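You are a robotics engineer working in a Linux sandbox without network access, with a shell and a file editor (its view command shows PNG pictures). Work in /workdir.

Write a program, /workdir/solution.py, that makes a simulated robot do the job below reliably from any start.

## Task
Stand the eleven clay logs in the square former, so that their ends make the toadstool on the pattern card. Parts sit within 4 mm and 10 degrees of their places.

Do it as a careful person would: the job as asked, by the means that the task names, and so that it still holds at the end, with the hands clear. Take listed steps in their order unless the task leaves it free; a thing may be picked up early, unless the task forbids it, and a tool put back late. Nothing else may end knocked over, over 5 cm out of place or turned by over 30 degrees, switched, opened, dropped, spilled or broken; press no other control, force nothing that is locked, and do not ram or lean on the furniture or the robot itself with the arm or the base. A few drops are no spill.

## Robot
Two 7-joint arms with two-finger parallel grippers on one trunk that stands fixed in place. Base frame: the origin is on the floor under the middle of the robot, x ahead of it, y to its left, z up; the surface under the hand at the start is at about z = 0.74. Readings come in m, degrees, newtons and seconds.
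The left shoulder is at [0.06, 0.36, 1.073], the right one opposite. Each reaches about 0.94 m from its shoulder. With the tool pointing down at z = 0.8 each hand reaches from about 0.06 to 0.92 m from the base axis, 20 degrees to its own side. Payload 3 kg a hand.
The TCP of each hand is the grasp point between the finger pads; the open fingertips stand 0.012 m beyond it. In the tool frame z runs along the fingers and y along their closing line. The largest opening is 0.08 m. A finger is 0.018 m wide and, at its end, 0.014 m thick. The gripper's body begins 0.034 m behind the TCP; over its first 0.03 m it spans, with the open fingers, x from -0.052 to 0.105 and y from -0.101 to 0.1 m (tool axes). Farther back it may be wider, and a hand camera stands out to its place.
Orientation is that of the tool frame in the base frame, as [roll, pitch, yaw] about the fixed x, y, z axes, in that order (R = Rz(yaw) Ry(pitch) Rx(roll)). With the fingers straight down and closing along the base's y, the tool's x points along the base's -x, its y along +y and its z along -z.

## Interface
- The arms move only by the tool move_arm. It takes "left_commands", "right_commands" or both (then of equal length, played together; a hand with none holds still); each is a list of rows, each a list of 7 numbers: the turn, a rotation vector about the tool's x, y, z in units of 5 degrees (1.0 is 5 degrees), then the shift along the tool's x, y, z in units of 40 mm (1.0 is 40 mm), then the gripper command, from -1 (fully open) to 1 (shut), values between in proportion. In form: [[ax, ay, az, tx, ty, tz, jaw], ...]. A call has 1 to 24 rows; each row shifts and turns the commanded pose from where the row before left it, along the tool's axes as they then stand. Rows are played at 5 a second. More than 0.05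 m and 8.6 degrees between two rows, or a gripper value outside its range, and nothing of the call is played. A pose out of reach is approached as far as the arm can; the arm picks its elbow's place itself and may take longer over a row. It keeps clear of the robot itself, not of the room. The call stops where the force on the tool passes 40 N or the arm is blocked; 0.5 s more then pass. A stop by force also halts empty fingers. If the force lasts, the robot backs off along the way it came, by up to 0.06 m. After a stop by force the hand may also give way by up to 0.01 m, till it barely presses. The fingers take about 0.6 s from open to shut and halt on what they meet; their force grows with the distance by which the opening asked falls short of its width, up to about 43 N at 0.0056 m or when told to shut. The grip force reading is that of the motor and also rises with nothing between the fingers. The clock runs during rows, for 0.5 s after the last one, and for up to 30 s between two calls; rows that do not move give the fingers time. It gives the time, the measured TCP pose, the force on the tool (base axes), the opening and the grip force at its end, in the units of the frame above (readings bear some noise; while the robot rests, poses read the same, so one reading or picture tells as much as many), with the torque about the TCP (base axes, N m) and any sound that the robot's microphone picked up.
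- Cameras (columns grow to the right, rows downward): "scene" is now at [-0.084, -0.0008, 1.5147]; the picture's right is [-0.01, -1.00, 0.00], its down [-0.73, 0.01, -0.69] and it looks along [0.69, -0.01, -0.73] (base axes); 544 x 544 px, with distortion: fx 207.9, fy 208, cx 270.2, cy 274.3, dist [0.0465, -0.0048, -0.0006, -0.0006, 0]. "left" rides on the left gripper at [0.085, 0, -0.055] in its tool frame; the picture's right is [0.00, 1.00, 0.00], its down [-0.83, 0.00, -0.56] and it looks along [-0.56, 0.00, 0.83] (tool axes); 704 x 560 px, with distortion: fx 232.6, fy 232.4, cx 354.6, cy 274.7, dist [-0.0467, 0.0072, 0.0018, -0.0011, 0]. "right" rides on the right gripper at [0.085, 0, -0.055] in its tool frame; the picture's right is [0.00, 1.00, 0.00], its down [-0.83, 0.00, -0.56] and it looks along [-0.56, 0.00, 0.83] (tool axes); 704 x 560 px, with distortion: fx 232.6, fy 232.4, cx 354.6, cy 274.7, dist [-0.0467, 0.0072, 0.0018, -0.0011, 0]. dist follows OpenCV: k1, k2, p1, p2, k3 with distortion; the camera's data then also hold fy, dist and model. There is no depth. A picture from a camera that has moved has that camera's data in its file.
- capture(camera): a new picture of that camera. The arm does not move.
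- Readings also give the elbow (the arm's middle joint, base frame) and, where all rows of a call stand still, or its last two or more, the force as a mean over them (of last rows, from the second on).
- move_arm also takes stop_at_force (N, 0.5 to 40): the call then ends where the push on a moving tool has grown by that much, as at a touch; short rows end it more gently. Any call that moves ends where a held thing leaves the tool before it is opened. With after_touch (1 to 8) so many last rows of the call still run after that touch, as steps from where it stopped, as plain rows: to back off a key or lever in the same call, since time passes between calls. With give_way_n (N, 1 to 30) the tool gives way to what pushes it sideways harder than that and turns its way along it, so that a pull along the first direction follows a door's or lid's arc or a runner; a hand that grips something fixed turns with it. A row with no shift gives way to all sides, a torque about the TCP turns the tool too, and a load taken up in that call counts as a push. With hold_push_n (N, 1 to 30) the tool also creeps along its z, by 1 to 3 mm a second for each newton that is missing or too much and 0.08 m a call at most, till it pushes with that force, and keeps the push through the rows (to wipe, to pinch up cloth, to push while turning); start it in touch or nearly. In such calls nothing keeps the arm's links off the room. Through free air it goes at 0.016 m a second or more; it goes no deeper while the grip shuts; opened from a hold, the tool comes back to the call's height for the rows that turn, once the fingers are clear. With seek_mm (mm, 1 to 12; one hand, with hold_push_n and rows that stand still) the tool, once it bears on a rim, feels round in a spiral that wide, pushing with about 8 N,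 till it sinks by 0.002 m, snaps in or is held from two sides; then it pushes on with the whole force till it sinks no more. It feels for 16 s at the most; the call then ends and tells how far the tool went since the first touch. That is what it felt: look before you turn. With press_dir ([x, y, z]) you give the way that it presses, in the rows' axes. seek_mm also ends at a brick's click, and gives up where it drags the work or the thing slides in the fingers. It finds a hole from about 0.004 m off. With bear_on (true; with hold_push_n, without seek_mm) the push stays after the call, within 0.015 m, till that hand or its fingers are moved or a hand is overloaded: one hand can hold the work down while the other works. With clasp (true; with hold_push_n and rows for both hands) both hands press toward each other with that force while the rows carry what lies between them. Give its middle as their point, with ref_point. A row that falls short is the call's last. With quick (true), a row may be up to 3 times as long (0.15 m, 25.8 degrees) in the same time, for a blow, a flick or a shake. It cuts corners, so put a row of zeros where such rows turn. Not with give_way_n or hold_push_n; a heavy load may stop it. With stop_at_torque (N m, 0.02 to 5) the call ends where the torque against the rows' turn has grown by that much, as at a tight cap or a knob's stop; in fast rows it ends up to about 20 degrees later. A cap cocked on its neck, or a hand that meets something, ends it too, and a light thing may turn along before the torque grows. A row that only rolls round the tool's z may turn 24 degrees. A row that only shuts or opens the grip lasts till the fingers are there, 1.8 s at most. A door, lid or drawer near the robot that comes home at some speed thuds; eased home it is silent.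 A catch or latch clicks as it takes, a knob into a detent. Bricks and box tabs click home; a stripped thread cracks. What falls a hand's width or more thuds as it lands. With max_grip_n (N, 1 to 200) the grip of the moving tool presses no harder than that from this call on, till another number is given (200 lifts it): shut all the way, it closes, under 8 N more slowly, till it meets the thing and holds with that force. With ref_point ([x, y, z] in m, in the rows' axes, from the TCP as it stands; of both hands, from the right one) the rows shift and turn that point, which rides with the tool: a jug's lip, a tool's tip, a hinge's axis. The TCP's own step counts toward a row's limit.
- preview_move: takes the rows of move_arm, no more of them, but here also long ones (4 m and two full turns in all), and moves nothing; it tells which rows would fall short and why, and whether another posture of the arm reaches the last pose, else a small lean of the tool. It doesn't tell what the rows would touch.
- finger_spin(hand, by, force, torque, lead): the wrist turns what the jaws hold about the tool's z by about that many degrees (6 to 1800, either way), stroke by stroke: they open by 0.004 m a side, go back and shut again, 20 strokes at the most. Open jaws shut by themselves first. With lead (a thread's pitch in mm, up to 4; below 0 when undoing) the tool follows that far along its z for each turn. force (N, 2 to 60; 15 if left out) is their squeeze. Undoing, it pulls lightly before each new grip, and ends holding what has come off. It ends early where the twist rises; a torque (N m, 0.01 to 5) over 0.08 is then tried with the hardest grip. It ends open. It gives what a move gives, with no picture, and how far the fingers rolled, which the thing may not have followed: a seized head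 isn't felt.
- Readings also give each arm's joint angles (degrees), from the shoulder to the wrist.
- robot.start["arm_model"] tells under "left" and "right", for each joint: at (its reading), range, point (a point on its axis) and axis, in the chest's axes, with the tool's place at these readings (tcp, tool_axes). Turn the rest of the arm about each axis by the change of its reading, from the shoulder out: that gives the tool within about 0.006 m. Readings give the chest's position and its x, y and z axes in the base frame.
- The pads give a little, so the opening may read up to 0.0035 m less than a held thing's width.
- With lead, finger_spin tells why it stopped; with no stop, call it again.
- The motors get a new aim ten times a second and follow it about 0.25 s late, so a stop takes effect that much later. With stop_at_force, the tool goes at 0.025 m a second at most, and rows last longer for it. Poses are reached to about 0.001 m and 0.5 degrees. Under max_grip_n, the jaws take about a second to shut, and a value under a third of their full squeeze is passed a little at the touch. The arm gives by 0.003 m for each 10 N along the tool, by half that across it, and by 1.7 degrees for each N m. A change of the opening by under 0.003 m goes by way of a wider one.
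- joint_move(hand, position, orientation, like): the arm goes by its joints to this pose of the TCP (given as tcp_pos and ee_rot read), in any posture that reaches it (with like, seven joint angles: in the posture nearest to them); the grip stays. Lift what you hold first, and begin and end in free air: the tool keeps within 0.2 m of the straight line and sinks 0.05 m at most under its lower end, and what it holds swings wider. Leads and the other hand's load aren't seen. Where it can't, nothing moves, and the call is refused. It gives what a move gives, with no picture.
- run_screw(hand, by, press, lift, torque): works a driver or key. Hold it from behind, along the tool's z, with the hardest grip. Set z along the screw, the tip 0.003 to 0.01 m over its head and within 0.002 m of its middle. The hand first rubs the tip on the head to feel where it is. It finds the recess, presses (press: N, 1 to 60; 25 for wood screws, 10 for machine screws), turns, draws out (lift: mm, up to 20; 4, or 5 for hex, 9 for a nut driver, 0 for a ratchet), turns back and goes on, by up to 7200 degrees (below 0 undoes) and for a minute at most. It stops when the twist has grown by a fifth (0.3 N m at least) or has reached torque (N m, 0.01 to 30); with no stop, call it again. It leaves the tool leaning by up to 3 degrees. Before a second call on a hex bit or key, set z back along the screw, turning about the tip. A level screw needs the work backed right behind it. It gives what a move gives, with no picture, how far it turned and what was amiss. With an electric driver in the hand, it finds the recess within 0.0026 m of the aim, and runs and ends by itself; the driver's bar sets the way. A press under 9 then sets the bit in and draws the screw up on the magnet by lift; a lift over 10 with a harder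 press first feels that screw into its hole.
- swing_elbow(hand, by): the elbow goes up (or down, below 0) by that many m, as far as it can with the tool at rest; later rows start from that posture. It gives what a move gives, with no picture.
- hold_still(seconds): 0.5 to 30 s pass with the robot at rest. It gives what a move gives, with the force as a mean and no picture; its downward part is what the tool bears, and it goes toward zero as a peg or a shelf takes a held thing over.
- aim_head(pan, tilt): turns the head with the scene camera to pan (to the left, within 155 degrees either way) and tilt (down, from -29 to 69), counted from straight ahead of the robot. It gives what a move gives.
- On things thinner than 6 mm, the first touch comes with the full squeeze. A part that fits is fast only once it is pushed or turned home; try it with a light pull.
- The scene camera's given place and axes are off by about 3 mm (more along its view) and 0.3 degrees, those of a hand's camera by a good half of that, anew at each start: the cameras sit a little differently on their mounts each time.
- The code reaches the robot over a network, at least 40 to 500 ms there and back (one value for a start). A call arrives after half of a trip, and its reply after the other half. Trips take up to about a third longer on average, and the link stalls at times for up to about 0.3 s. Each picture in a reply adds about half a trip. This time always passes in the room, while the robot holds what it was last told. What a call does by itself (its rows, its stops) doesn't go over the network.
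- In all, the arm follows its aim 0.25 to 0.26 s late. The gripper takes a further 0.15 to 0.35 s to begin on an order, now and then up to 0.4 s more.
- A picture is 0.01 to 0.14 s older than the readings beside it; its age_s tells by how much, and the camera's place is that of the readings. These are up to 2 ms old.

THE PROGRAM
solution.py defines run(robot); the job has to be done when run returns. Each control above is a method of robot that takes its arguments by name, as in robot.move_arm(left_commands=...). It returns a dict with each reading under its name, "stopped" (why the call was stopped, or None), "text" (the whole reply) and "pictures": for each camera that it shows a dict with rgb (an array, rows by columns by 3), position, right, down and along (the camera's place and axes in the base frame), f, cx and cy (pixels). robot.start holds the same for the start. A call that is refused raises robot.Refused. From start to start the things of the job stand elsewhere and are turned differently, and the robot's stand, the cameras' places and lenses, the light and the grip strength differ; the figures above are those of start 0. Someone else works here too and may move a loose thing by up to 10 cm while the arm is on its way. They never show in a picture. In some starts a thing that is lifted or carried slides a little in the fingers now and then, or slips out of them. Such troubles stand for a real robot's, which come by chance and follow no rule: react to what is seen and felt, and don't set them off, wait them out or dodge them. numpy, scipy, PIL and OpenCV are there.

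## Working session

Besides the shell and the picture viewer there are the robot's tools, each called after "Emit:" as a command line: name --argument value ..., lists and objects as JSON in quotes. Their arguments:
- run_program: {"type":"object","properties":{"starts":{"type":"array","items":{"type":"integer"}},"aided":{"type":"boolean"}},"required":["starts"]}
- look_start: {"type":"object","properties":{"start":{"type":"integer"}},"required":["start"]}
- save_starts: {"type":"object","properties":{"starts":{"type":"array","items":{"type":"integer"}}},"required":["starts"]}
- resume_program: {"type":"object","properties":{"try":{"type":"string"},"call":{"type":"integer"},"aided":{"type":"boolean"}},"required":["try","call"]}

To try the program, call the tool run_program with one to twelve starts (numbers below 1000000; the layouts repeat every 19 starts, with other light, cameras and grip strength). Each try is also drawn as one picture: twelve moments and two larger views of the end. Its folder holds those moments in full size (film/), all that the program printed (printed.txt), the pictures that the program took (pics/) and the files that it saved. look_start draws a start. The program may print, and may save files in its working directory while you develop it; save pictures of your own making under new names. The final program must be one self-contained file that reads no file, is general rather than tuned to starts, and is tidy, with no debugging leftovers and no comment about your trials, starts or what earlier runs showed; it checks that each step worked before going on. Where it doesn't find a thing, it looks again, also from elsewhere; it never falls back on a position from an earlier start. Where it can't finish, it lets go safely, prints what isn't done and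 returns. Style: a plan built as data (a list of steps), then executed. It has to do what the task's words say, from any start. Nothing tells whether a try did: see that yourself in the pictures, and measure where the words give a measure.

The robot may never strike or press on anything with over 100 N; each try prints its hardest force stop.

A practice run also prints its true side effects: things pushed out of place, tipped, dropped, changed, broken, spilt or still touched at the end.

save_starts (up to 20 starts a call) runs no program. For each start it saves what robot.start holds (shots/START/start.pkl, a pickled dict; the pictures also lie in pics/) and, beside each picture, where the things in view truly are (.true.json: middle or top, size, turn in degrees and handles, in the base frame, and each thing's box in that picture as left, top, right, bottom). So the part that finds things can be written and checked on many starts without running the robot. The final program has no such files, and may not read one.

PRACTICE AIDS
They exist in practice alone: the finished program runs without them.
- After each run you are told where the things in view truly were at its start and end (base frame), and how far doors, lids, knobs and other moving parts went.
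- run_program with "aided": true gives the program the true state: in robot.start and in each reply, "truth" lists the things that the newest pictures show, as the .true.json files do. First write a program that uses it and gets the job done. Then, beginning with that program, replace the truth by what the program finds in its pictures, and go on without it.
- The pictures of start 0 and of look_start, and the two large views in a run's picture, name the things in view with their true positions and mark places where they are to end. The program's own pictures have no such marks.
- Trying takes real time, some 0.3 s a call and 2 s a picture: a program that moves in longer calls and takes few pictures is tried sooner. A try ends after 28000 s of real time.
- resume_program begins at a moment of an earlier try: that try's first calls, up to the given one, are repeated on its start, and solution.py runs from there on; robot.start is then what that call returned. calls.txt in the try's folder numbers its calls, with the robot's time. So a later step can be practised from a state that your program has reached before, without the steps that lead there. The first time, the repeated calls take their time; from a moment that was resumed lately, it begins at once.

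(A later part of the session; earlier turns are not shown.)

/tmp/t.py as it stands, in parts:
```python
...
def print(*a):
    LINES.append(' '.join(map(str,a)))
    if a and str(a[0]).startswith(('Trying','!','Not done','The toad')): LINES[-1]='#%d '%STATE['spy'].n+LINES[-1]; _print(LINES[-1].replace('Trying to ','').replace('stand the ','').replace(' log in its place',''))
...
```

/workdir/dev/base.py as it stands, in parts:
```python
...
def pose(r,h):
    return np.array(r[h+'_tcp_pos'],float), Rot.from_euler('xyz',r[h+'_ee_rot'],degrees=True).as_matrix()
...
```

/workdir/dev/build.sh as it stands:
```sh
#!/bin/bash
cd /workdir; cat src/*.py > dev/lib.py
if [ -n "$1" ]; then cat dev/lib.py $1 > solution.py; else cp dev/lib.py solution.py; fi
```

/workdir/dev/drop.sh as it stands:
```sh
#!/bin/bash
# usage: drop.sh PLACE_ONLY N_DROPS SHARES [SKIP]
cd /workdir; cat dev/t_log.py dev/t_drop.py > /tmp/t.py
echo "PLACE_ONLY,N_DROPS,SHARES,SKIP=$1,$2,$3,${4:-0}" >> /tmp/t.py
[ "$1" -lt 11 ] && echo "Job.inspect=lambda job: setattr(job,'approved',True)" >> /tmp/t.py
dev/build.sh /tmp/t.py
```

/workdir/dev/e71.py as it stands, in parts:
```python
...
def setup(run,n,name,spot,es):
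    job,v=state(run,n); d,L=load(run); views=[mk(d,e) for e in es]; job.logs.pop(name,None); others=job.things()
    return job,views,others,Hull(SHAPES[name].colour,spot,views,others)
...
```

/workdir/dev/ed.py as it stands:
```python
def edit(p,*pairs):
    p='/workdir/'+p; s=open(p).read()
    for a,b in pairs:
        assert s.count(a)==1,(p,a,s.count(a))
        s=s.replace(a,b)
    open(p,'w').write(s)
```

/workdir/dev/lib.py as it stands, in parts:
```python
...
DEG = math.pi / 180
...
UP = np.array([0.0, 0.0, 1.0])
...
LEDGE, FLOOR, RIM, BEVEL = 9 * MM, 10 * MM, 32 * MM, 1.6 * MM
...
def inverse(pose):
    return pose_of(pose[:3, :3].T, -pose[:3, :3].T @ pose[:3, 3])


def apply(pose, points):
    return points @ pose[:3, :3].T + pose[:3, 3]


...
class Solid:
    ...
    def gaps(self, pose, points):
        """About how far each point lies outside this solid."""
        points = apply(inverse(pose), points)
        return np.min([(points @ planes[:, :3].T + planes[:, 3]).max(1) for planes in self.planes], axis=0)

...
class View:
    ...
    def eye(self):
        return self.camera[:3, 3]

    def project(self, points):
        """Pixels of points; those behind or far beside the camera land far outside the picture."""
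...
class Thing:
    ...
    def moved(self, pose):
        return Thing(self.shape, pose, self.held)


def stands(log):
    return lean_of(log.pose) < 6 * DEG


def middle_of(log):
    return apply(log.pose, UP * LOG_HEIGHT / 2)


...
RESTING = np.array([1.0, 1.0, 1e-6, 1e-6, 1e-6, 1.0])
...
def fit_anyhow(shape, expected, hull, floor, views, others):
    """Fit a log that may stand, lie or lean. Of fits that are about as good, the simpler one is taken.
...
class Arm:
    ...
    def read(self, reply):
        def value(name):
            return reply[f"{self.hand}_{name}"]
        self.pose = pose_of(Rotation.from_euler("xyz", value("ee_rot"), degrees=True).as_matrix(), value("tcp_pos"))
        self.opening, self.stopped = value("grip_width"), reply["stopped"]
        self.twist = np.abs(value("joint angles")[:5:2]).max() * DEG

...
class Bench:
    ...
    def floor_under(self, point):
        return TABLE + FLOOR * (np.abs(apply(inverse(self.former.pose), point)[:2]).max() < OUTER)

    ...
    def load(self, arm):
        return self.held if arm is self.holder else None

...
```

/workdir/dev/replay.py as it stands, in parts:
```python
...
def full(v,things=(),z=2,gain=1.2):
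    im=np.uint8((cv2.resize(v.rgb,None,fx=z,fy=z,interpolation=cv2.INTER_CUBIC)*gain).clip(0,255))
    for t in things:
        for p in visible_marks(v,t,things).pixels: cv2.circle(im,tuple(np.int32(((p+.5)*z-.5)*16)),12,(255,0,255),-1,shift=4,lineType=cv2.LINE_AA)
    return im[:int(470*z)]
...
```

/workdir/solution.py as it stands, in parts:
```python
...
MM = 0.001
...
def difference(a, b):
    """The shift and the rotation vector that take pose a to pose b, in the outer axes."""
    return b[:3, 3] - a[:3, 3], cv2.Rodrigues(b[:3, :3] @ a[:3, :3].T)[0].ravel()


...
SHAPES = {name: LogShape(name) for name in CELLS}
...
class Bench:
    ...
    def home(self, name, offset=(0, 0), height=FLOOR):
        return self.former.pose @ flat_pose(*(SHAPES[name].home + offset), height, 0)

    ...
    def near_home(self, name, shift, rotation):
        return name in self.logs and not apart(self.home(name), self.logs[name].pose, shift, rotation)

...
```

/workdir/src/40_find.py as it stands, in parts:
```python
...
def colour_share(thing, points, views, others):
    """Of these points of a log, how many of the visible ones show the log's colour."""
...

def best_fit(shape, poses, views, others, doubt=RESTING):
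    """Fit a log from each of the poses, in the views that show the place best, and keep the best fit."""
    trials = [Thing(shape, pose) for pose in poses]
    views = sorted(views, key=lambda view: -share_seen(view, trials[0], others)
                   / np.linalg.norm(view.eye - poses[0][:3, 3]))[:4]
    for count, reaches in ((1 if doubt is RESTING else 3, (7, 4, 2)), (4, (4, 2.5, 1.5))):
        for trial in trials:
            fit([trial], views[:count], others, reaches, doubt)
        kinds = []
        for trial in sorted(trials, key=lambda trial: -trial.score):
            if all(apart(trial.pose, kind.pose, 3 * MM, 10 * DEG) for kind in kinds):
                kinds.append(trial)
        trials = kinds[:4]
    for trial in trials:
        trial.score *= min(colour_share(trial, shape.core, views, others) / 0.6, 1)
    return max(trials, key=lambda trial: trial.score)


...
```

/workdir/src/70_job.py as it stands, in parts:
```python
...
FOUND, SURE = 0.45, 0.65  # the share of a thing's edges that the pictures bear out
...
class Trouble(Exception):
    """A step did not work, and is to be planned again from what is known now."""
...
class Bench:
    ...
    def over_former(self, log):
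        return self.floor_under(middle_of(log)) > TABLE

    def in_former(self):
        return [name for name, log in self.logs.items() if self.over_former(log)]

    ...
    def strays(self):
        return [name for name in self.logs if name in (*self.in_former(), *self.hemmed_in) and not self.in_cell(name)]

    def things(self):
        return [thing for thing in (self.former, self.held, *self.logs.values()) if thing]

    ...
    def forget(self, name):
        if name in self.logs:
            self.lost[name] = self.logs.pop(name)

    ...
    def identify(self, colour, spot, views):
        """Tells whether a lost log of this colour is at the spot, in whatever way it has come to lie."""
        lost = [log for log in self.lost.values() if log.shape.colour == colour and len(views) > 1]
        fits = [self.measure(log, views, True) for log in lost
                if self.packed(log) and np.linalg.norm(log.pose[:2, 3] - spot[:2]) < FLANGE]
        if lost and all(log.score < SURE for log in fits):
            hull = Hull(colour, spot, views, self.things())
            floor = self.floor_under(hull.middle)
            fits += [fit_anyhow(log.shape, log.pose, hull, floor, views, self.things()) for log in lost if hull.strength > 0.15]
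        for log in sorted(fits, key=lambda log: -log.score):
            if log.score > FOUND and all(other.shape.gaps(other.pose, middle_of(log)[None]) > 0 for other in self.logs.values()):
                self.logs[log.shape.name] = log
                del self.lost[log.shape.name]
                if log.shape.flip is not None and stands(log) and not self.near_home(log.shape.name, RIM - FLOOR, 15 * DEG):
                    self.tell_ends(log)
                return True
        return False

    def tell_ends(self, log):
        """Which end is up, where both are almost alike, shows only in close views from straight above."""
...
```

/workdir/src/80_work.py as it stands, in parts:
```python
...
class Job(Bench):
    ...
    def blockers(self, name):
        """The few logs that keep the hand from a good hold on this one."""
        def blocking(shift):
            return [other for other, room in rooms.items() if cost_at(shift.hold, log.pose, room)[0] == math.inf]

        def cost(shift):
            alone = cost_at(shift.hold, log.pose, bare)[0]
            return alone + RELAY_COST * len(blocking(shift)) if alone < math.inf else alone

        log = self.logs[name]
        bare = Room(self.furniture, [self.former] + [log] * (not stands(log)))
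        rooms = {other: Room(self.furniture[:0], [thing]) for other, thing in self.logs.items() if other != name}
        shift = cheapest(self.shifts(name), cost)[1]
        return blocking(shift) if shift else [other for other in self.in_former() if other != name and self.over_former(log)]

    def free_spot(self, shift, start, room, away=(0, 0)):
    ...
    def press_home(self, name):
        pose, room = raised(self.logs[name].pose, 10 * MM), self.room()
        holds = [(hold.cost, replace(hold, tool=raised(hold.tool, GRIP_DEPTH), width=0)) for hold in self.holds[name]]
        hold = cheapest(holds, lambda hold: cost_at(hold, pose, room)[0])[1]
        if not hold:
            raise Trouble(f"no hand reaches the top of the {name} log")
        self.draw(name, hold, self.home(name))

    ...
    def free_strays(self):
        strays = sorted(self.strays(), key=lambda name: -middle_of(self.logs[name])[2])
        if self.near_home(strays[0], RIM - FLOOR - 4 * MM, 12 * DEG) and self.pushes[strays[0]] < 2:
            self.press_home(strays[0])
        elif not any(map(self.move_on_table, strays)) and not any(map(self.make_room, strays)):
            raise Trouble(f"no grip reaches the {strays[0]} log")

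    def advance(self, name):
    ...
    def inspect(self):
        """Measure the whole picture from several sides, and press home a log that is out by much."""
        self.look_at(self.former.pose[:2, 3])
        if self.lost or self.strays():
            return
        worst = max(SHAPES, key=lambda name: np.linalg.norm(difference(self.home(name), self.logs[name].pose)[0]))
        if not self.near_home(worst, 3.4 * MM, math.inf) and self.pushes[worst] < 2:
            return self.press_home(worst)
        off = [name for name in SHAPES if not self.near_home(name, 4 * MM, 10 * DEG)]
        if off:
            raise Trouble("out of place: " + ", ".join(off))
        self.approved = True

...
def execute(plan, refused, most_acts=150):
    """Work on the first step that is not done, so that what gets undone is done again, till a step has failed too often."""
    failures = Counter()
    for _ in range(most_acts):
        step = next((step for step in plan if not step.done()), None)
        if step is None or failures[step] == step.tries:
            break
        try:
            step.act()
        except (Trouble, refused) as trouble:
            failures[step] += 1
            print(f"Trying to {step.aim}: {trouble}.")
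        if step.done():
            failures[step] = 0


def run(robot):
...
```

```bash
cd /workdir && python - <<'E'
import sys; sys.path.insert(0,'dev'); from ed import edit
edit('src/80_work.py',
("""        worst = max(SHAPES, key=lambda name: np.linalg.norm(difference(self.home(name), self.logs[name].pose)[0]))
        if not self.near_home(worst, 3.4 * MM, math.inf) and self.pushes[worst] < 2:
            return self.press_home(worst)
""","""        miss, worst = max((math.dist(self.home(name)[:3, 3], log.pose[:3, 3]) * (self.pushes[name] < 2), name)
                          for name, log in self.logs.items())
        if miss > 2.7 * MM:
            return self.press_home(worst)
"""))
E
dev/build.sh; cp solution.py dev/final_d.py; dev/drop.sh 11 3 "[0.85,1.0,1.0]" 2; echo "CAP=750" >> solution.py; rm -rf runs/03[5-9]_*/pics runs/04[0-5]_*/pics
```

```text
(no output)
```

Emit:
run_program --starts '[119,120,121,122]' --aided true

```text
start 119: the program ran to its end; ended at 1469 s after 625 calls; force stops 0; side effects: none; picture: runs/050_start119/film.png
truly, at the start (base frame, m): square cane former middle [0.717, 0.045, 0.756], turned -90.0 degrees; dark green clay log middle [0.656, 0.154, 0.76], turned -163.0 degrees; light green clay log middle [0.813, 0.074, 0.76], turned -32.0 degrees; small blue clay log middle [0.542, 0.025, 0.76], turned -176.0 degrees; cream clay log middle [0.832, 0.264, 0.76], turned 83.0 degrees; large blue clay log middle [0.834, -0.07, 0.76], turned 58.0 degrees; brown clay log middle [0.52, -0.043, 0.76], turned 73.0 degrees; small red clay log middle [0.581, -0.066, 0.76], turned -124.0 degrees; large red clay log middle [0.808, 0.21, 0.76], turned 60.0 degrees; medium red clay log middle [0.676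, 0.218, 0.76], turned -36.0 degrees; yellow clay log middle [0.662, -0.111, 0.76], turned -92.0 degrees; curved blue clay log middle [0.607, 0.244, 0.76], turned -85.0 degrees; baking pin middle [0.672, -0.335, 0.818], turned -90.0 degrees; baking pin middle [0.722, -0.335, 0.818], turned -90.0 degrees; tiny purple toadstool middle [0.519, 0.412, 0.758], turned -90.0 degrees; drilled pin block middle [0.722, -0.335, 0.754], turned -90.0 degrees
truly, at the end (base frame, m): square cane former middle [0.717, 0.045, 0.756], turned -90.0 degrees; dark green clay log middle [0.73, 0.074, 0.77], turned 180.0 degrees; light green clay log middle [0.699, 0.075, 0.77], turned -179.0 degrees; small blue clay log middle [0.74, 0.053, 0.77], turned 180.0 degrees; cream clay log middle [0.722, 0.059, 0.77], turned 180.0 degrees; large blue clay log middle [0.697, 0.053, 0.77], turned 179.0 degrees; brown clay log middle [0.718, 0.044, 0.77], turned 180.0 degrees; small red clay log middle [0.742, 0.027, 0.77], turned 180.0 degrees; large red clay log middle [0.717, 0.025, 0.77], turned 180.0 degrees; medium red clay log middle [0.697, 0.027, 0.77], turned -180.0 degrees; yellow clay log middle [0.74, 0.023, 0.77], turned -179.0 degrees; curved blue clay log middle [0.694, 0.022, 0.77], turned 180.0 degrees; tiny yellow toadstool middle [0.532, 0.477, 0.758], turned -90.0 degrees; rose arch middle [0.655, 0.484, 0.768], turned -82.0 degrees; orange snail middle [0.596, 0.483, 0.756], turned -70.0 degrees; tiny orange toadstool middle [0.482, 0.547, 0.758], turned -90.0 degrees
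#78 ! dropped small red 1.0 20
#79 small red: the small red log slipped out of the fingers.
#178 small blue: the small blue log has moved in the fingers.
#208 large blue: the large blue log slipped out of the fingers.
#435 ! dropped light green 1.0 20
#437 light green: the light green log slipped out of the fingers.
#558 ! dropped curved blue 1.0 8
#559 curved blue: the curved blue log slipped out of the fingers.
#596 ! ends curved blue lean 0 true tilt 0
#625 The toadstool stands in the former.

start 120: the program ran to its end; ended at 325 s after 130 calls; force stops 0; side effects: none; picture: runs/050_start120/film.png
truly, at the start (base frame, m): square cane former middle [0.69, -0.019, 0.756], turned -111.0 degrees; dark green clay log middle [0.689, -0.149, 0.76], turned 179.0 degrees; light green clay log middle [0.68, -0.204, 0.76], turned 66.0 degrees; small blue clay log middle [0.554, 0.088, 0.76], turned -13.0 degrees; cream clay log middle [0.683, -0.279, 0.76], turned 28.0 degrees; large blue clay log middle [0.762, -0.358, 0.76], turned -47.0 degrees; brown clay log middle [0.531, -0.166, 0.76], turned 145.0 degrees; small red clay log middle [0.824, -0.171, 0.76], turned 78.0 degrees; large red clay log middle [0.837, -0.015, 0.76], turned 156.0 degrees; medium red clay log middle [0.539, -0.005, 0.76], turned 142.0 degrees; yellow clay log middle [0.73, 0.114, 0.76], turned 49.0 degrees; curved blue clay log middle [0.606, -0.16, 0.76], turned 93.0 degrees; picket fence middle [0.702, 0.307, 0.755], turned -84.0 degrees; blue garden seat middle [0.649, 0.31, 0.755], turned -102.0 degrees; picket fence middle [0.749, 0.307, 0.755], turned -95.0 degrees; stone well middle [0.587, 0.31, 0.75], turned -90.0 degrees
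truly, at the end (base frame, m): square cane former middle [0.69, -0.019, 0.756], turned -111.0 degrees; dark green clay log middle [0.689, -0.149, 0.76], turned 179.0 degrees; light green clay log middle [0.68, -0.204, 0.76], turned 66.0 degrees; small blue clay log middle [0.554, 0.088, 0.76], turned -13.0 degrees; cream clay log middle [0.636, 0.123, 0.76], turned 151.0 degrees; large blue clay log middle [0.762, -0.358, 0.76], turned -47.0 degrees; brown clay log middle [0.692, -0.022, 0.77], turned 160.0 degrees; small red clay log middle [0.708, -0.046, 0.77], turned 160.0 degrees; large red clay log middle [0.681, -0.039, 0.77], turned 159.0 degrees; medium red clay log middle [0.554, -0.069, 0.747], turned 118.0 degrees; yellow clay log middle [0.73, 0.114, 0.76], turned 49.0 degrees; curved blue clay log middle [0.606, -0.16, 0.76], turned 93.0 degrees; garden base middle [0.632, 0.562, 0.753], turned -90.0 degrees; baking pin middle [0.672, -0.435, 0.818], turned -90.0 degrees; tiny orange toadstool middle [0.482, 0.447, 0.758], turned -90.0 degrees; baking pin middle [0.722, -0.435, 0.818], turned -90.0 degrees
#103 ! dropped medium red 0.85 8
#104 medium red: the medium red log slipped out of the fingers.
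#113 ! blockers medium red ['large red', 'cream']
#129 ! blockers medium red ['large red']
#129 have no log astray in the former or hemmed in: no grip reaches the medium red log.
#129 ! blockers medium red ['large red']
#129 have no log astray in the former or hemmed in: no grip reaches the medium red log.
#129 ! blockers medium red ['large red']
#129 have no log astray in the former or hemmed in: no grip reaches the medium red log.
#129 ! blockers medium red ['large red']
#129 have no log astray in the former or hemmed in: no grip reaches the medium red log.
#130 Not done: have no log astray in the former or hemmed in; cream; medium red; small blue; large blue; dark green; light green; yellow; curved blue; check the finished picture.

start 121: the program ran to its end; ended at 991 s after 435 calls; force stops 0; side effects: none; picture: runs/050_start121/film.png
truly, at the start (base frame, m): square cane former middle [0.763, 0.036, 0.756], turned -70.0 degrees; dark green clay log middle [0.638, 0.172, 0.76], turned -148.0 degrees; light green clay log middle [0.541, 0.349, 0.76], turned 104.0 degrees; small blue clay log middle [0.603, 0.247, 0.76], turned 75.0 degrees; cream clay log middle [0.575, 0.081, 0.76], turned 54.0 degrees; large blue clay log middle [0.812, -0.084, 0.76], turned 163.0 degrees; brown clay log middle [0.579, 0.031, 0.76], turned 157.0 degrees; small red clay log middle [0.692, -0.078, 0.76], turned 95.0 degrees; large red clay log middle [0.753, 0.15, 0.76], turned 167.0 degrees; medium red clay log middle [0.638, 0.105, 0.76], turned 117.0 degrees; yellow clay log middle [0.745, 0.32, 0.76], turned -73.0 degrees; curved blue clay log middle [0.564, 0.149, 0.76], turned 33.0 degrees; tiny purple toadstool middle [0.519, 0.462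, 0.758], turned -90.0 degrees; stone well middle [0.587, 0.46, 0.75], turned -90.0 degrees; baking pin middle [0.672, -0.285, 0.818], turned -90.0 degrees; blue garden seat middle [0.649, 0.46, 0.755], turned -102.0 degrees
truly, at the end (base frame, m): square cane former middle [0.763, 0.036, 0.756], turned -70.0 degrees; dark green clay log middle [0.794, 0.034, 0.77], turned 111.0 degrees; light green clay log middle [0.782, 0.064, 0.77], turned 111.0 degrees; small blue clay log middle [0.778, 0.017, 0.77], turned 111.0 degrees; cream clay log middle [0.777, 0.036, 0.77], turned 110.0 degrees; large blue clay log middle [0.762, 0.059, 0.77], turned 111.0 degrees; brown clay log middle [0.762, 0.036, 0.77], turned 111.0 degrees; small red clay log middle [0.755, 0.006, 0.77], turned 110.0 degrees; large red clay log middle [0.743, 0.028, 0.77], turned 111.0 degrees; medium red clay log middle [0.739, 0.048, 0.77], turned 111.0 degrees; yellow clay log middle [0.748, 0.007, 0.77], turned 111.0 degrees; curved blue clay log middle [0.733, 0.048, 0.77], turned 112.0 degrees; tiny yellow toadstool middle [0.532, 0.527, 0.758], turned -90.0 degrees; orange snail middle [0.596, 0.534, 0.756], turned -70.0 degrees; rose arch middle [0.655, 0.534, 0.768], turned -82.0 degrees; tiny orange toadstool middle [0.482, 0.597, 0.758], turned -90.0 degrees
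#78 ! dropped small red 0.85 15
#79 small red: the small red log slipped out of the fingers.
#163 small blue: the small blue log has moved in the fingers.
#242 ! dropped light green 0.85 15
#243 light green: the light green log slipped out of the fingers.
#339 ! dropped yellow 1.0 8
#341 yellow: the yellow log slipped out of the fingers.
#388 ! ends yellow lean 0 true tilt 0
#435 The toadstool stands in the former.

start 122: the program ran to its end; ended at 1291 s after 581 calls; force stops 0; side effects: none; picture: runs/050_start122/film.png
truly, at the start (base frame, m): square cane former middle [0.697, 0.161, 0.756], turned -31.0 degrees; dark green clay log middle [0.528, -0.108, 0.76], turned 79.0 degrees; light green clay log middle [0.429, 0.111, 0.76], turned -35.0 degrees; small blue clay log middle [0.652, -0.061, 0.76], turned 129.0 degrees; cream clay log middle [0.499, 0.062, 0.76], turned -45.0 degrees; large blue clay log middle [0.627, -0.181, 0.76], turned 62.0 degrees; brown clay log middle [0.489, 0.297, 0.76], turned -108.0 degrees; small red clay log middle [0.685, 0.304, 0.76], turned 56.0 degrees; large red clay log middle [0.687, 0.03, 0.76], turned 166.0 degrees; medium red clay log middle [0.709, -0.159, 0.76], turned 103.0 degrees; yellow clay log middle [0.755, -0.018, 0.76], turned 170.0 degrees; curved blue clay log middle [0.553, 0.171, 0.76], turned -73.0 degrees; blue garden seat middle [0.599, 0.41, 0.755], turned -102.0 degrees; picket fence middle [0.652, 0.407, 0.755], turned -84.0 degrees; stone well middle [0.537, 0.41, 0.75], turned -90.0 degrees; tiny purple toadstool middle [0.469, 0.412, 0.758], turned -90.0 degrees
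truly, at the end (base frame, m): square cane former middle [0.697, 0.161, 0.756], turned -31.0 degrees; dark green clay log middle [0.679, 0.187, 0.77], turned -120.0 degrees; light green clay log middle [0.662, 0.159, 0.77], turned -120.0 degrees; small blue clay log middle [0.702, 0.185, 0.77], turned -119.0 degrees; cream clay log middle [0.688, 0.172, 0.77], turned -120.0 degrees; large blue clay log middle [0.68, 0.147, 0.77], turned -120.0 degrees; brown clay log middle [0.698, 0.16, 0.77], turned -120.0 degrees; small red clay log middle [0.725, 0.174, 0.77], turned -121.0 degrees; large red clay log middle [0.715, 0.151, 0.77], turned -120.0 degrees; medium red clay log middle [0.702, 0.135, 0.77], turned -120.0 degrees; yellow clay log middle [0.729, 0.168, 0.77], turned -120.0 degrees; curved blue clay log middle [0.706, 0.13, 0.77], turned -122.0 degrees; rose arch middle [0.605, 0.484, 0.768], turned -82.0 degrees; orange snail middle [0.546, 0.483, 0.756], turned -70.0 degrees; tiny yellow toadstool middle [0.482, 0.477, 0.758], turned -90.0 degrees; picket fence middle [0.655, 0.484, 0.755], turned -93.0 degrees
#61 ! dropped cream 0.85 20
#62 cream: the cream log slipped out of the fingers.
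#198 dark green: the dark green log slipped out of the fingers.
#275 ! dropped light green 1.0 8
#276 light green: the light green log slipped out of the fingers.
#303 light green: the light green log slipped out of the fingers.
#388 ! dropped yellow 1.0 20
#389 yellow: the yellow log slipped out of the fingers.
#457 ! ends yellow lean 180 true tilt 180
#462 yellow: the curved blue log is not as it was.
#480 ! ends curved blue lean 0 true tilt 0
#535 ! ends yellow lean 0 true tilt 0
#581 The toadstool stands in the former.
```

```bash
cd /workdir && sed -n '/#96/,$p' runs/050_start120/log.txt | cut -c1-220 | head -80; grep -n "" runs/050_start120/log.txt | tail -62 | cut -c1-220; cat dev/e73.py dev/e74.py dev/e63.py
```

```text
13:#35 pick large red left firm cost 5.2 pitch 30 roll -0 w 28.0 closing [0. 1. 0.] put lean 0 put pitch 30
14:   #40 measure large red 1 0.86 err (1.2 -0.1 0.0|-0.0 0.0 0.5) 
15:   width 27.7 (0.0 0.0 -0.6|0.0 0.0 0.0)
16:   #46 held 0.76  change (-0.1 0.3 0.2|-0.0 0.0 -0.2) err (0.9 0.4 0.7|-0.0 0.0 -0.5) at (0.4 6.5 46.7|-0.0 0.0 -0.3)
17:      former 0.65 (-0.2 -0.1 -0.0|0.0 0.0 -0.1)
18:   #48 held 0.76  change (-0.1 -0.2 0.2|-0.3 0.0 0.2) err (0.4 0.3 0.3|-0.3 0.0 0.2) at (0.4 -1.6 26.3|-0.3 0.0 0.2)
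19:      former 0.61 (-0.0 -0.2 -0.0|0.0 0.0 -0.1)
20:      former 0.67 (-0.0 -0.7 -0.0|0.0 0.0 0.0)
21:   #57 measure large red 1 1.06 err (1.2 0.1 -0.0|-0.0 0.0 -0.6) at (-1.6 -1.8 0.0|-0.0 -0.0 0.4)
22:      true: brown (-3.3 -2 0|0 -0 -1) large r (-2.8 -2 0|0 -0 1)
23:#57 pick cream right firm cost 0.0 pitch 0 roll 0 w 19.7 closing [ 0.95 -0.32  0.  ] put lean 0 put pitch 0
24:   #61 measure cream 1 0.74 err (-0.6 -0.3 0.0|0.0 -0.0 0.1) 
25:   width 18.9 (-0.1 -0.4 0.1|0.0 0.0 0.0)
26:   #66 held 0.80  change (0.5 -0.1 0.2|-0.2 -0.6 0.6) err (-0.0 -0.7 0.4|-0.3 -0.4 0.3) tilt1 at (-0.4 -5.2 48.4|-0.3 -0.4 0.3)
27:      former 0.79 (0.1 0.2 -0.0|0.0 0.0 -0.2)
28:   #68 held 0.80  change (0.1 0.1 0.1|-0.0 -0.2 0.5) err (0.3 0.2 -0.1|0.1 -0.6 1.3) at (-1.3 1.1 25.9|0.1 -0.6 0.5)
29:      former 0.67 (-0.0 0.1 -0.0|0.0 0.0 -0.2)
30:   #71 STOP stopped in row 12 (right hand): touch [0.6998, -0.0022, 0.795] [-0.7, -0.1, 0.9] []
31:      former 0.72 (0.0 0.1 -0.0|0.0 0.0 -0.2)
32:   #75 measure cream 1 1.02 err (0.2 -0.5 -0.0|-0.0 0.0 0.7) at (-0.3 -0.1 0.0|-0.0 -0.0 -0.1)
33:      true: brown (-2.6 1 0|0 -0 -0.8) large r (-1.8 0.2 0|0 -0 -0.8) cream (-0.4 0.4 0|0 -0 -0.8)
34:#75 pick small red right firm cost 2.4 pitch -7 roll 0 w 17.8 closing [ 0.91 -0.42  0.  ] put lean 0 put pitch -7
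35:   #77 measure small red 1 0.89 err (-0.5 -0.1 0.0|-0.0 -0.0 0.8) 
36:   width 17.2 (-0.0 -0.0 0.5|0.0 0.0 0.0)
37:   #82 held 0.81  change (0.4 0.1 0.0|-0.0 -0.3 -0.6) err (-0.5 0.2 0.7|0.1 -0.5 -0.6) at (-5.9 5.9 48.7|0.1 -0.5 -0.4)
38:      former 0.64 (-0.1 0.1 -0.0|0.0 0.0 -0.0)
39:   #84 held 0.77  change (-0.1 0.0 0.0|0.1 0.1 0.4) err (-0.6 -0.5 0.7|0.0 0.1 0.2) at (-1.0 0.9 27.7|0.0 0.1 0.3)
40:      former 0.61 (-0.2 0.1 -0.0|0.0 0.0 -0.1)
41:      former 0.67 (0.0 0.2 -0.0|0.0 0.0 -0.1)
42:   #93 measure small red 1 1.00 err (-0.6 0.4 0.0|-0.0 0.0 0.1) at (-1.2 -0.6 0.0|0.0 -0.0 0.1)
43:      true: brown (-2.2 0.1 0|0 -0 1.1) large r (1.5 0.4 0|0 -0 0.1) cream (-0.3 0.4 0|0 -0 -0.9) small r (-0.5 -1 0|0 -0 0.1)
44:#93 pick medium red right firm cost 0.0 pitch 0 roll 0 w 22.7 closing [0. 1. 0.] put lean 0 put pitch 0
45:   #95 measure medium red 1 0.90 err (0.4 -0.0 0.0|0.0 0.0 0.2) 
46:   width 22.0 (-0.6 0.0 -0.4|0.0 0.0 0.0)
47:#103 ! dropped medium red 0.85 8
48:#104 Trying to stand the medium red log in its place: the medium red log slipped out of the fingers.
49:      former 0.64 (-0.2 0.2 0.0|0.0 0.0 -0.2)
50:   #113 measure brown 4 1.02 err (0.1 -0.0 0.7|0.4 -0.1 0.4) at (-2.1 0.3 0.7|0.4 -0.1 1.6)
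51:   #113 measure large red 4 1.09 err (-0.3 -0.2 0.6|-0.1 0.7 0.2) at (1.1 0.4 0.6|-0.1 0.7 0.4)
52:   #113 measure cream 4 1.00 err (0.4 -0.4 0.7|0.2 -0.1 0.4) at (0.1 0.3 0.7|0.2 -0.1 -0.4)
53:   #113 measure small red 4 0.95 err (-0.8 0.2 0.4|-0.1 0.4 -0.3) at (-1.4 -0.6 0.4|-0.1 0.4 -0.1)
54:   #113 measure medium red 4 0.28 err centre [112.9  38.5  23.4] tilt 90 vs 1 at (-3.3 0.6 0.4|0.5 -0.2 1.3)
55:#113 identify red [ 0.69  -0.019] 4 True 10s medium red 0.51 centre [144.4  34.2  23. ] tilt 90 vs 180
56:#113 ! blockers medium red ['large red', 'cream']
57:   #116 joint_move right [-39.0, 3.0, 18.9, 123.0, -1.2, 54.1, -19.6] [-22.1, 2.7, 1.7, 123.2, -0.1, 54.0, -20.5] [0.5706, -0.5495, 1.0194] None
58:   #117 preview 4 every row is in reach
59:#117 pick cream left firm cost 0.0 pitch -0 roll -0 w 19.7 closing [-0.95  0.32  0.  ] put lean 0 put pitch 0
60:      former 0.48 (0.4 0.5 0.0|0.0 0.0 0.4)
61:   #119 measure cream 1 0.95 err (-0.2 -0.0 0.7|0.2 -0.1 0.0) at (-0.4 0.1 0.7|0.2 -0.1 -1.3)
62:   width 19.0 (0.1 0.4 0.6|0.0 0.0 0.0)
63:   #123 held 0.89  change (-0.4 0.1 0.3|0.1 0.4 -1.1) err (0.1 0.5 1.3|0.3 0.3 -1.0) tilt1 at (106.0 -99.6 40.3|0.4 0.3 -10.4)
64:   #125 STOP stopped in row 4 (left hand): touch [0.6382, 0.1283, 0.7853] [-0.9, 0.4, -1.0] []
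65:   #129 measure cream 1 0.75 err (0.3 1.2 0.0|0.0 0.0 -1.9) 
66:#129 ! blockers medium red ['large red']
67:#129 Trying to have no log astray in the former or hemmed in: no grip reaches the medium red log.
68:#129 ! blockers medium red ['large red']
69:#129 Trying to have no log astray in the former or hemmed in: no grip reaches the medium red log.
70:#129 ! blockers medium red ['large red']
71:#129 Trying to have no log astray in the former or hemmed in: no grip reaches the medium red log.
72:#129 ! blockers medium red ['large red']
73:#129 Trying to have no log astray in the former or hemmed in: no grip reaches the medium red log.
74:#130 Not done: have no log astray in the former or hemmed in; stand the cream log in its place; stand the medium red log in its place; stand the small blue log in its place; stand the large blue log in its place; stan
from e71 import *
for run,n,name,spot,es,t,res in cases(sys.argv[1]):
    if len(sys.argv)>2 and str(n) not in sys.argv[2:]: continue
    job,views,others,hull=setup(run,n,name,spot,es); shape=SHAPES[name]; t0=time.time()
    r=fit_anyhow(shape,np.eye(4),hull,job.floor_under(hull.middle),views,others)
    print(run,n,name,t['tilt'],'%.2f'%r.score,(apply(r.pose,shape.middle)-t['centre'])*1e3,round(lean_of(r.pose)/DEG),'%.0fs'%(time.time()-t0),'| was',res,flush=True)
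from e71 import *
def located(run,n,name):
    d,L=load(run); es=[e for e in L if e[0]=='look' and e[1]<=n and e[11]=='look_at'][-4:]
    job,views,others,hull=setup(run,n,name,es[-1][8][:2,3],es)
    job.logs[name]=fit_anyhow(SHAPES[name],np.eye(4),hull,job.floor_under(hull.middle),views,others); return job,views
if __name__=='__main__':
  ims=[]
  for run,n in (('043_start92',68),('043_start92',82),('043_start92',173),('043_start94',136),('043_start94',150),('043_start95',37),('043_start95',50)):
    job,views=located(run,n,'brown'); log=job.logs['brown']; P=inverse(job.former.pose)@log.pose
    print(run,n,'mid',middle_of(log.moved(P))*1e3,'axis',P[:3,2],'up',P[2,:3]); C=apply(P,log.shape.corners)*1e3; print('   ',C.min(0),C.max(0))
    R=job.room('brown')
    for c,way in tippings(log,job.former): print('    ',c,[(round(max(map(a.strain,way)),1),round(R.clearance(a,way[0],0.005)*1e3,1)) for a in job.arms])
    v=views[0]; m=visible_marks(v,log,[log]).pixels; c=np.int32(v.project(job.former.pose[:3,3]+UP*0.02)); z=3
    im=np.pad(full(v,[log],z),((400,400),(400,400),(0,0))); ims.append(im[c[1]*z+150:c[1]*z+650,c[0]*z+150:c[0]*z+650])
  ims+=[ims[0]*0]; Image.fromarray(np.vstack([np.hstack(ims[:4]),np.hstack(ims[4:])])).resize((1600,800)).save('/workdir/v/a.png')
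  for run,a,b in (('043_start92',69,88),('043_start94',122,128),('043_start94',151,156),('043_start95',38,41)):
    for e in load(run)[1]:
        if e[0]=='move' and a<=e[1]<=b and e[3][2]<0.83: print(run,e[1],e[3],e[4],e[5],e[6],e[8])
import sys,time; sys.path.insert(0,'/workdir/dev')
from replay import *
import types
def state(run,n):
    d,L=load(run)
    job=Job(types.SimpleNamespace(start=pickle.load(open('/workdir/shots/%d/start.pkl'%(int(run.split('start')[1])%19),'rb'))))
    room=[e for e in L if e[0]=='room'][-1]; job.card=Thing(CARD,room[1]); job.furniture=room[2]
    v=mk(d,[e for e in L if e[0]=='look' and e[1]<=int(n)][-1]); job.former=v.former; job.logs=v.logs
    return job,v
def why(R,arm,pose,opening):
    middles,halves=hand_boxes(opening); pts=apply(inverse(pose),R.points)
    g=(np.abs(pts[:,None]-middles)-halves).max(2)-R.berths[:,None]
    i,j=np.unravel_index(g.argmin(),g.shape); w=arm.wrist(pose)
    downs=-pose[2,:3]; dep=middles@downs+halves@np.abs(downs)
    return 'box %d gap %.1f at %s | wrist %.1f | table box %d %.1f'%(j,g.min()*1e3,R.points[i].round(3),(min(np.linalg.norm(R.points-w,axis=1).min(),w[2]-TABLE)-WRIST_RADIUS)*1e3,dep.argmax(),(pose[2,3]-dep.max()-TABLE+0.003)*1e3)
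if __name__=='__main__':
    job,v=state('033_start91',49); name='brown'; d,L=load('033_start91')
    job.lost={name:Thing(SHAPES[name],flat_pose(0.5,0,TABLE,0))}
    print(job.identify('brown',np.array([0.89,0.032]),[mk(d,e) for e in [e for e in L if e[0]=='look' and e[11]=='look_at'][-4:]]))
    log=job.logs[name]; print(log.pose); R=job.room(without=name)
    out=[]
    for c,h in touches(log,job.arms):
        T=log.pose@h.tool; st=max(h.arm.strain(raised(T,b)) for b in (0,0.07))
        if st<99: out.append((R.clearance(h.arm,T,0.005)*1e3,h.arm.hand,round(st,1),round(yaw_of(T)/DEG),round(math.asin(-T[2,0])/DEG),why(R,h.arm,T,0.005)))
    for o in sorted(out,reverse=True)[:12]: print(o)
    pickle.dump(log.pose,open('/tmp/b91.pkl','wb'))
```

```bash
cd /workdir/dev && export OMP_NUM_THREADS=1 && cat e71.py && cat > e76.py <<'E'
from e74 import *
run,n,name=sys.argv[1],int(sys.argv[2]),sys.argv[3]
d,L=load(run); es=[e for e in L if e[0]=='look' and e[1]<=n and e[11]=='look_at'][-4:]
job,views,others,hull=setup(run,n,name,es[-1][8][:2,3],es)
print('hull',hull.strength,apply(inverse(job.former.pose),hull.middle)*1e3)
log=fit_anyhow(SHAPES[name],np.eye(4),hull,job.floor_under(hull.middle),views,others)
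P=inverse(job.former.pose)@log.pose; print(log.score,middle_of(log.moved(P))*1e3,P[:3,2])
for o in others:
    g=o.shape.gaps(o.pose,apply(log.pose,log.shape.core))
    if g.min()<0: print(getattr(o.shape,'name','former'),g.min()*1e3,(g<0).mean())
ims=[]
for v in views:
    c=np.int32(v.project(job.former.pose[:3,3]+UP*0.02)); z=3
    im=np.pad(full(v,[log],z),((400,400),(400,400),(0,0))); ims.append(im[c[1]*z+150:c[1]*z+650,c[0]*z+150:c[0]*z+650])
Image.fromarray(np.vstack([np.hstack(ims[:2]),np.hstack(ims[2:])])).save('/workdir/v/a.png')
E
python e76.py 050_start120 113 "medium red"
```

```text
from e63 import *
import re
def cases(pat):
  for d in sorted(glob.glob('/workdir/runs/'+pat)):
    run=d.split('/')[-1]
    for m in re.finditer(r'#(\d+) identify ([a-z ]+) \[ *(\S+) +(\S+) *\] (\d) (\w+) (\d+)s ?(.*)',open(d+'/log.txt').read()):
        n=int(m[1]); _,L=load(run); es=[e for e in L if e[0]=='look' and e[1]<=n and e[11]=='look_at'][-int(m[5]):]
        if int(m[5])<2: continue
        spot=np.array([float(m[3]),float(m[4])]); T={}
        for e in es: T.update(e[7])
        for name,t in T.items():
            if name in SHAPES and SHAPES[name].colour==m[2] and np.linalg.norm(t['centre'][:2]-spot)<0.045 and t['foot_top_z'][0]>0.7425 or name in SHAPES and SHAPES[name].colour==m[2] and np.linalg.norm(t['centre'][:2]-spot)<0.045 and t['tilt'] not in (0,90,180):
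                if t['tilt']>8: yield run,n,name,spot,es,t,m[8]
def setup(run,n,name,spot,es):
    job,v=state(run,n); d,L=load(run); views=[mk(d,e) for e in es]; job.logs.pop(name,None); others=job.things()
    return job,views,others,Hull(SHAPES[name].colour,spot,views,others)
if __name__=='__main__':
  for run,n,name,spot,es,t,res in cases(sys.argv[1]):
    job,views,others,hull=setup(run,n,name,spot,es); shape=SHAPES[name]
    print(run,n,name,t['tilt'],t['foot_top_z'],res,'hull %.2f'%hull.strength,(hull.middle-t['centre'])*1e3)
    for seed in range(3):
        t0=time.time(); poses=hull.poses(shape,Rotation.random(2500,seed).as_matrix(),40); t1=time.time()
        r=best_fit(shape,poses,views,others,LOOSE); print('    %.2f'%r.score,(apply(r.pose,shape.middle)-t['centre'])*1e3,round(lean_of(r.pose)/DEG),'%.1f %.1f s'%(t1-t0,time.time()-t1))
hull 0.47784263 [-3.67 17.88 57.  ]
0.5796095383500584 [ 5.59 23.15 30.  ] [-0. -0.  1.]
large red -11.858050680607679 0.9
```

View /workdir/v/a.png

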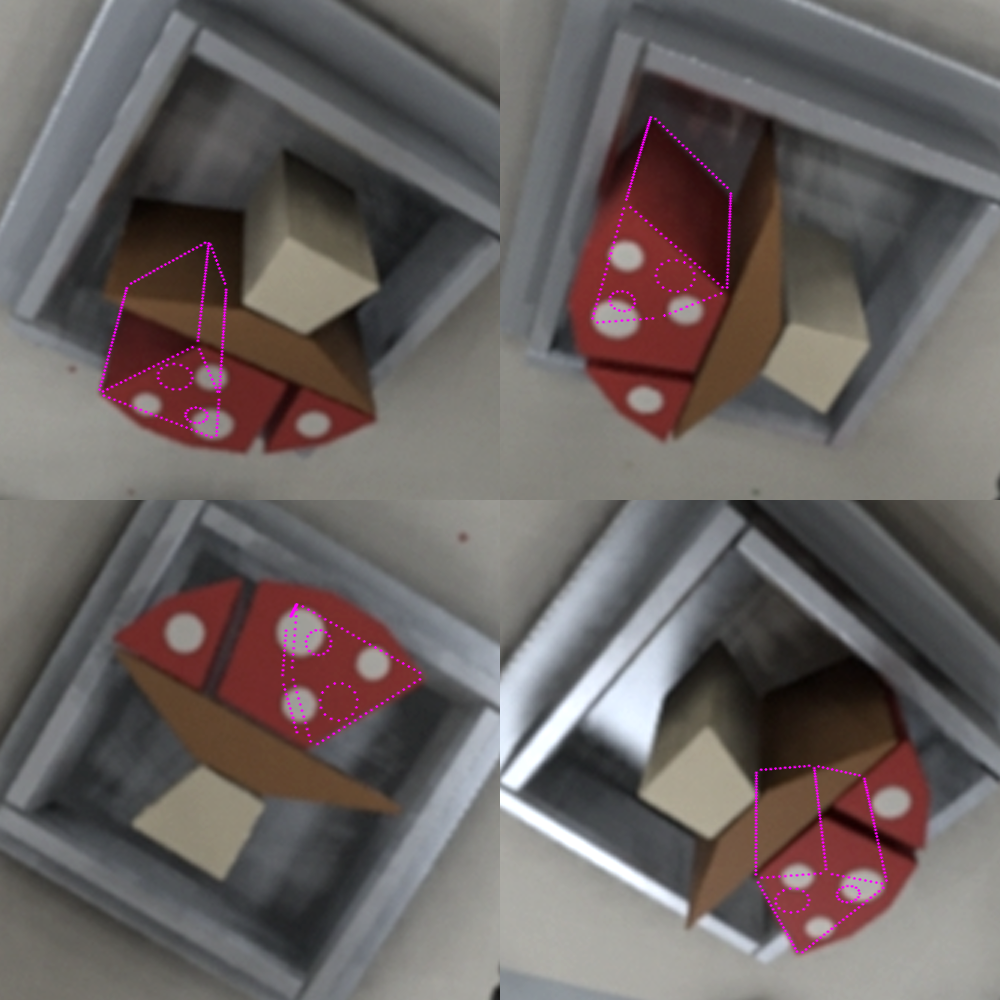

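```bash
cd /workdir && python - <<'E'
import glob,re,numpy as np
rows=[]
for f in sorted(glob.glob('runs/*/log.txt')):
    if int(f.split('/')[1][:3])<28: continue
    for m in re.finditer(r'#(\d+) identify [a-z ]+ \[.*?\] \d True \d+s ([a-z ]+) (\d\.\d\d) (.*)',open(f).read()):
        nums=re.findall(r'-?\d+\.?\d*',m[4])
        if len(nums)<3: continue
        e=np.linalg.norm(np.array(nums[:3],float)); rows.append((float(m[3]),round(e,1),f.split('/')[1],m[1],m[2],m[4][-22:]))
print(len(rows))
for r in sorted(rows):
    if r[0]<0.68 or r[1]>3: print(*r)
E
```

```text
286
0.45 7.9 034_start73 76 brown .5  7.7] tilt 90 vs 71
0.48 8.8 031_start88 147 brown .4 -0.5] tilt 90 vs 90
0.49 9.5 031_start88 164 brown .5 -0.5] tilt 90 vs 90
0.5 3.7 041_start81 170 brown .  -0.9] tilt 90 vs 93
0.51 150.2 050_start120 113 medium red   23. ] tilt 90 vs 180
0.52 10.4 034_start73 186 brown .5 10.4] tilt 90 vs 88
0.54 13.9 034_start73 106 brown .8  8.1] tilt 90 vs 70
0.55 0.7 031_start89 450 yellow   0. ] tilt 180 vs 180
0.55 2.2 033_start83 84 brown .8 -1.5] tilt 90 vs 90
0.55 4.1 034_start73 171 brown .5  4. ] tilt 90 vs 80
0.55 9.0 034_start73 146 brown 3.5 8.3] tilt 90 vs 69
0.55 9.8 033_start85 52 brown .8  9.8] tilt 90 vs 90
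0.56 0.3 031_start89 470 yellow .2 -0.2] tilt 90 vs 89
0.56 0.5 031_start89 395 yellow .2 -0.4] tilt 90 vs 90
0.56 4.5 034_start73 131 brown .4  4.4] tilt 90 vs 77
0.57 1.5 033_start83 98 brown .  -1.5] tilt 90 vs 90
0.59 0.7 050_start119 87 small red .6  0.2] tilt 90 vs 90
0.61 0.5 041_start81 27 brown .2 -0.5] tilt 90 vs 90
0.61 0.6 040_start81 27 brown .1  0.6] tilt 90 vs 90
0.62 0.2 032_start91 613 yellow .2 -0.1] tilt 90 vs 91
0.62 0.9 050_start119 596 curved blue  -0.3 0.0|0.0 0.0 0.9)
0.63 0.9 034_start85 449 cream .5 -0. ] tilt 90 vs 89
0.64 0.6 033_start83 142 brown 0.  0.3] tilt 90 vs 90
0.64 0.6 041_start81 201 brown  0.5 0.0|0.0 0.0 -0.0)
0.64 0.7 031_start89 372 yellow .1 -0.1] tilt 90 vs 90
0.64 1.0 042_start73 169 brown .2 -1. ] tilt 90 vs 90
0.65 0.8 031_start89 421 yellow .3 -0.5] tilt 90 vs 90
0.66 0.8 031_start90 358 yellow .1 -0.7] tilt 90 vs 90
0.67 0.4 031_start90 604 curved blue .3  0. ] tilt 90 vs 90
0.67 0.5 050_start122 406 yellow .1 -0.3] tilt 90 vs 91
0.67 1.1 033_start73 432 dark green .5  0.8] tilt 90 vs 90
```

```bash
cd /workdir && export OMP_NUM_THREADS=1 && python - <<'E'
import sys; sys.path.insert(0,'dev'); from ed import edit
edit('src/40_find.py',
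('''def best_fit(shape, poses, views, others, doubt=RESTING):''','''def free_share(log, others):
    """How much of a log is not inside other things."""
    core = apply(log.pose, log.shape.core)
    return np.all([item.shape.gaps(item.pose, core) > -MM for item in others if item.shape is not log.shape], axis=0).mean()


def best_fit(shape, poses, views, others, doubt=RESTING):'''),
("""        trial.score *= min(colour_share(trial, shape.core, views, others) / 0.6, 1)
""","""        trial.score *= min(colour_share(trial, shape.core, views, others) / 0.6, 1) * free_share(trial, others)
"""))
edit('src/70_job.py',
("""        for log in sorted(fits, key=lambda log: -log.score):
            if log.score > FOUND and all(other.shape.gaps(other.pose, middle_of(log)[None]) > 0 for other in self.logs.values()):
                self.logs[log.shape.name] = log
                del self.lost[log.shape.name]
                if log.shape.flip is not None and stands(log) and not self.near_home(log.shape.name, RIM - FLOOR, 15 * DEG):
                    self.tell_ends(log)
                return True
        return False
""","""        if all(log.score <= FOUND for log in fits):
            return False
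        log = max(fits, key=lambda log: log.score)
        self.logs[log.shape.name] = log
        del self.lost[log.shape.name]
        if log.shape.flip is not None and stands(log) and not self.near_home(log.shape.name, RIM - FLOOR, 15 * DEG):
            self.tell_ends(log)
        return True
"""))
edit('src/80_work.py',
('''        """The few logs that keep the hand from a good hold on this one."""''',
 '''        """The few logs that keep the hand from a good hold on this one, then those that are packed in with any of them."""'''),
("""        return blocking(shift) if shift else [other for other in self.in_former() if other != name and self.over_former(log)]
""","""        few, inside = blocking(shift) if shift else [], self.in_former()
        rest = [other for other in reversed(inside) if other not in (name, *few)]
        return few + rest if len(rest) < len(inside) else few
"""),
("""            raise Trouble(f"no grip reaches the {strays[0]} log")
""","""            self.forget(strays[0])
            raise Trouble(f"no grip reaches the {strays[0]} log")
"""),
("""            print(f"Trying to {step.aim}: {trouble}.")
        if step.done():
            failures[step] = 0
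""","""            print(f"Trying to {step.aim}: {trouble}.")
        else:
            if step.done():
                failures[step] = 0
"""))
E
dev/build.sh; awk 'length>130{print FILENAME": "FNR": "length}' src/*.py; cd dev; python e76.py 050_start120 113 "medium red"; python e73.py '050_*'
```

```text
hull 0.47784263 [-3.67 17.88 57.  ]
0.20250963533116167 [ 2.85 19.6  48.96] [ 0.48  0.62 -0.62]
large red -5.289966397301914 0.2833333333333333
050_start119 87 small red 90 0.59 [ 0.33 -0.62  0.19] 90 9s | was small red 0.59 centre [ 0.3 -0.6  0.2] tilt 90 vs 90
```

```bash
cd /workdir && export OMP_NUM_THREADS=1 && python - <<'E'
import sys; sys.path.insert(0,'dev'); from ed import edit
edit('src/80_work.py',
("""        rest = [other for other in reversed(inside) if other not in (name, *few)]
        return few + rest if len(rest) < len(inside) else few
""","""        packed = any(other in inside for other in (name, *few))
        return few + [other for other in reversed(inside) if packed and other not in (name, *few)]
"""))
E
dev/drop.sh 7 3 "[0.7,0.9,1.0]" 1; echo "CAP=600" >> solution.py
```

```text
(no output)
```

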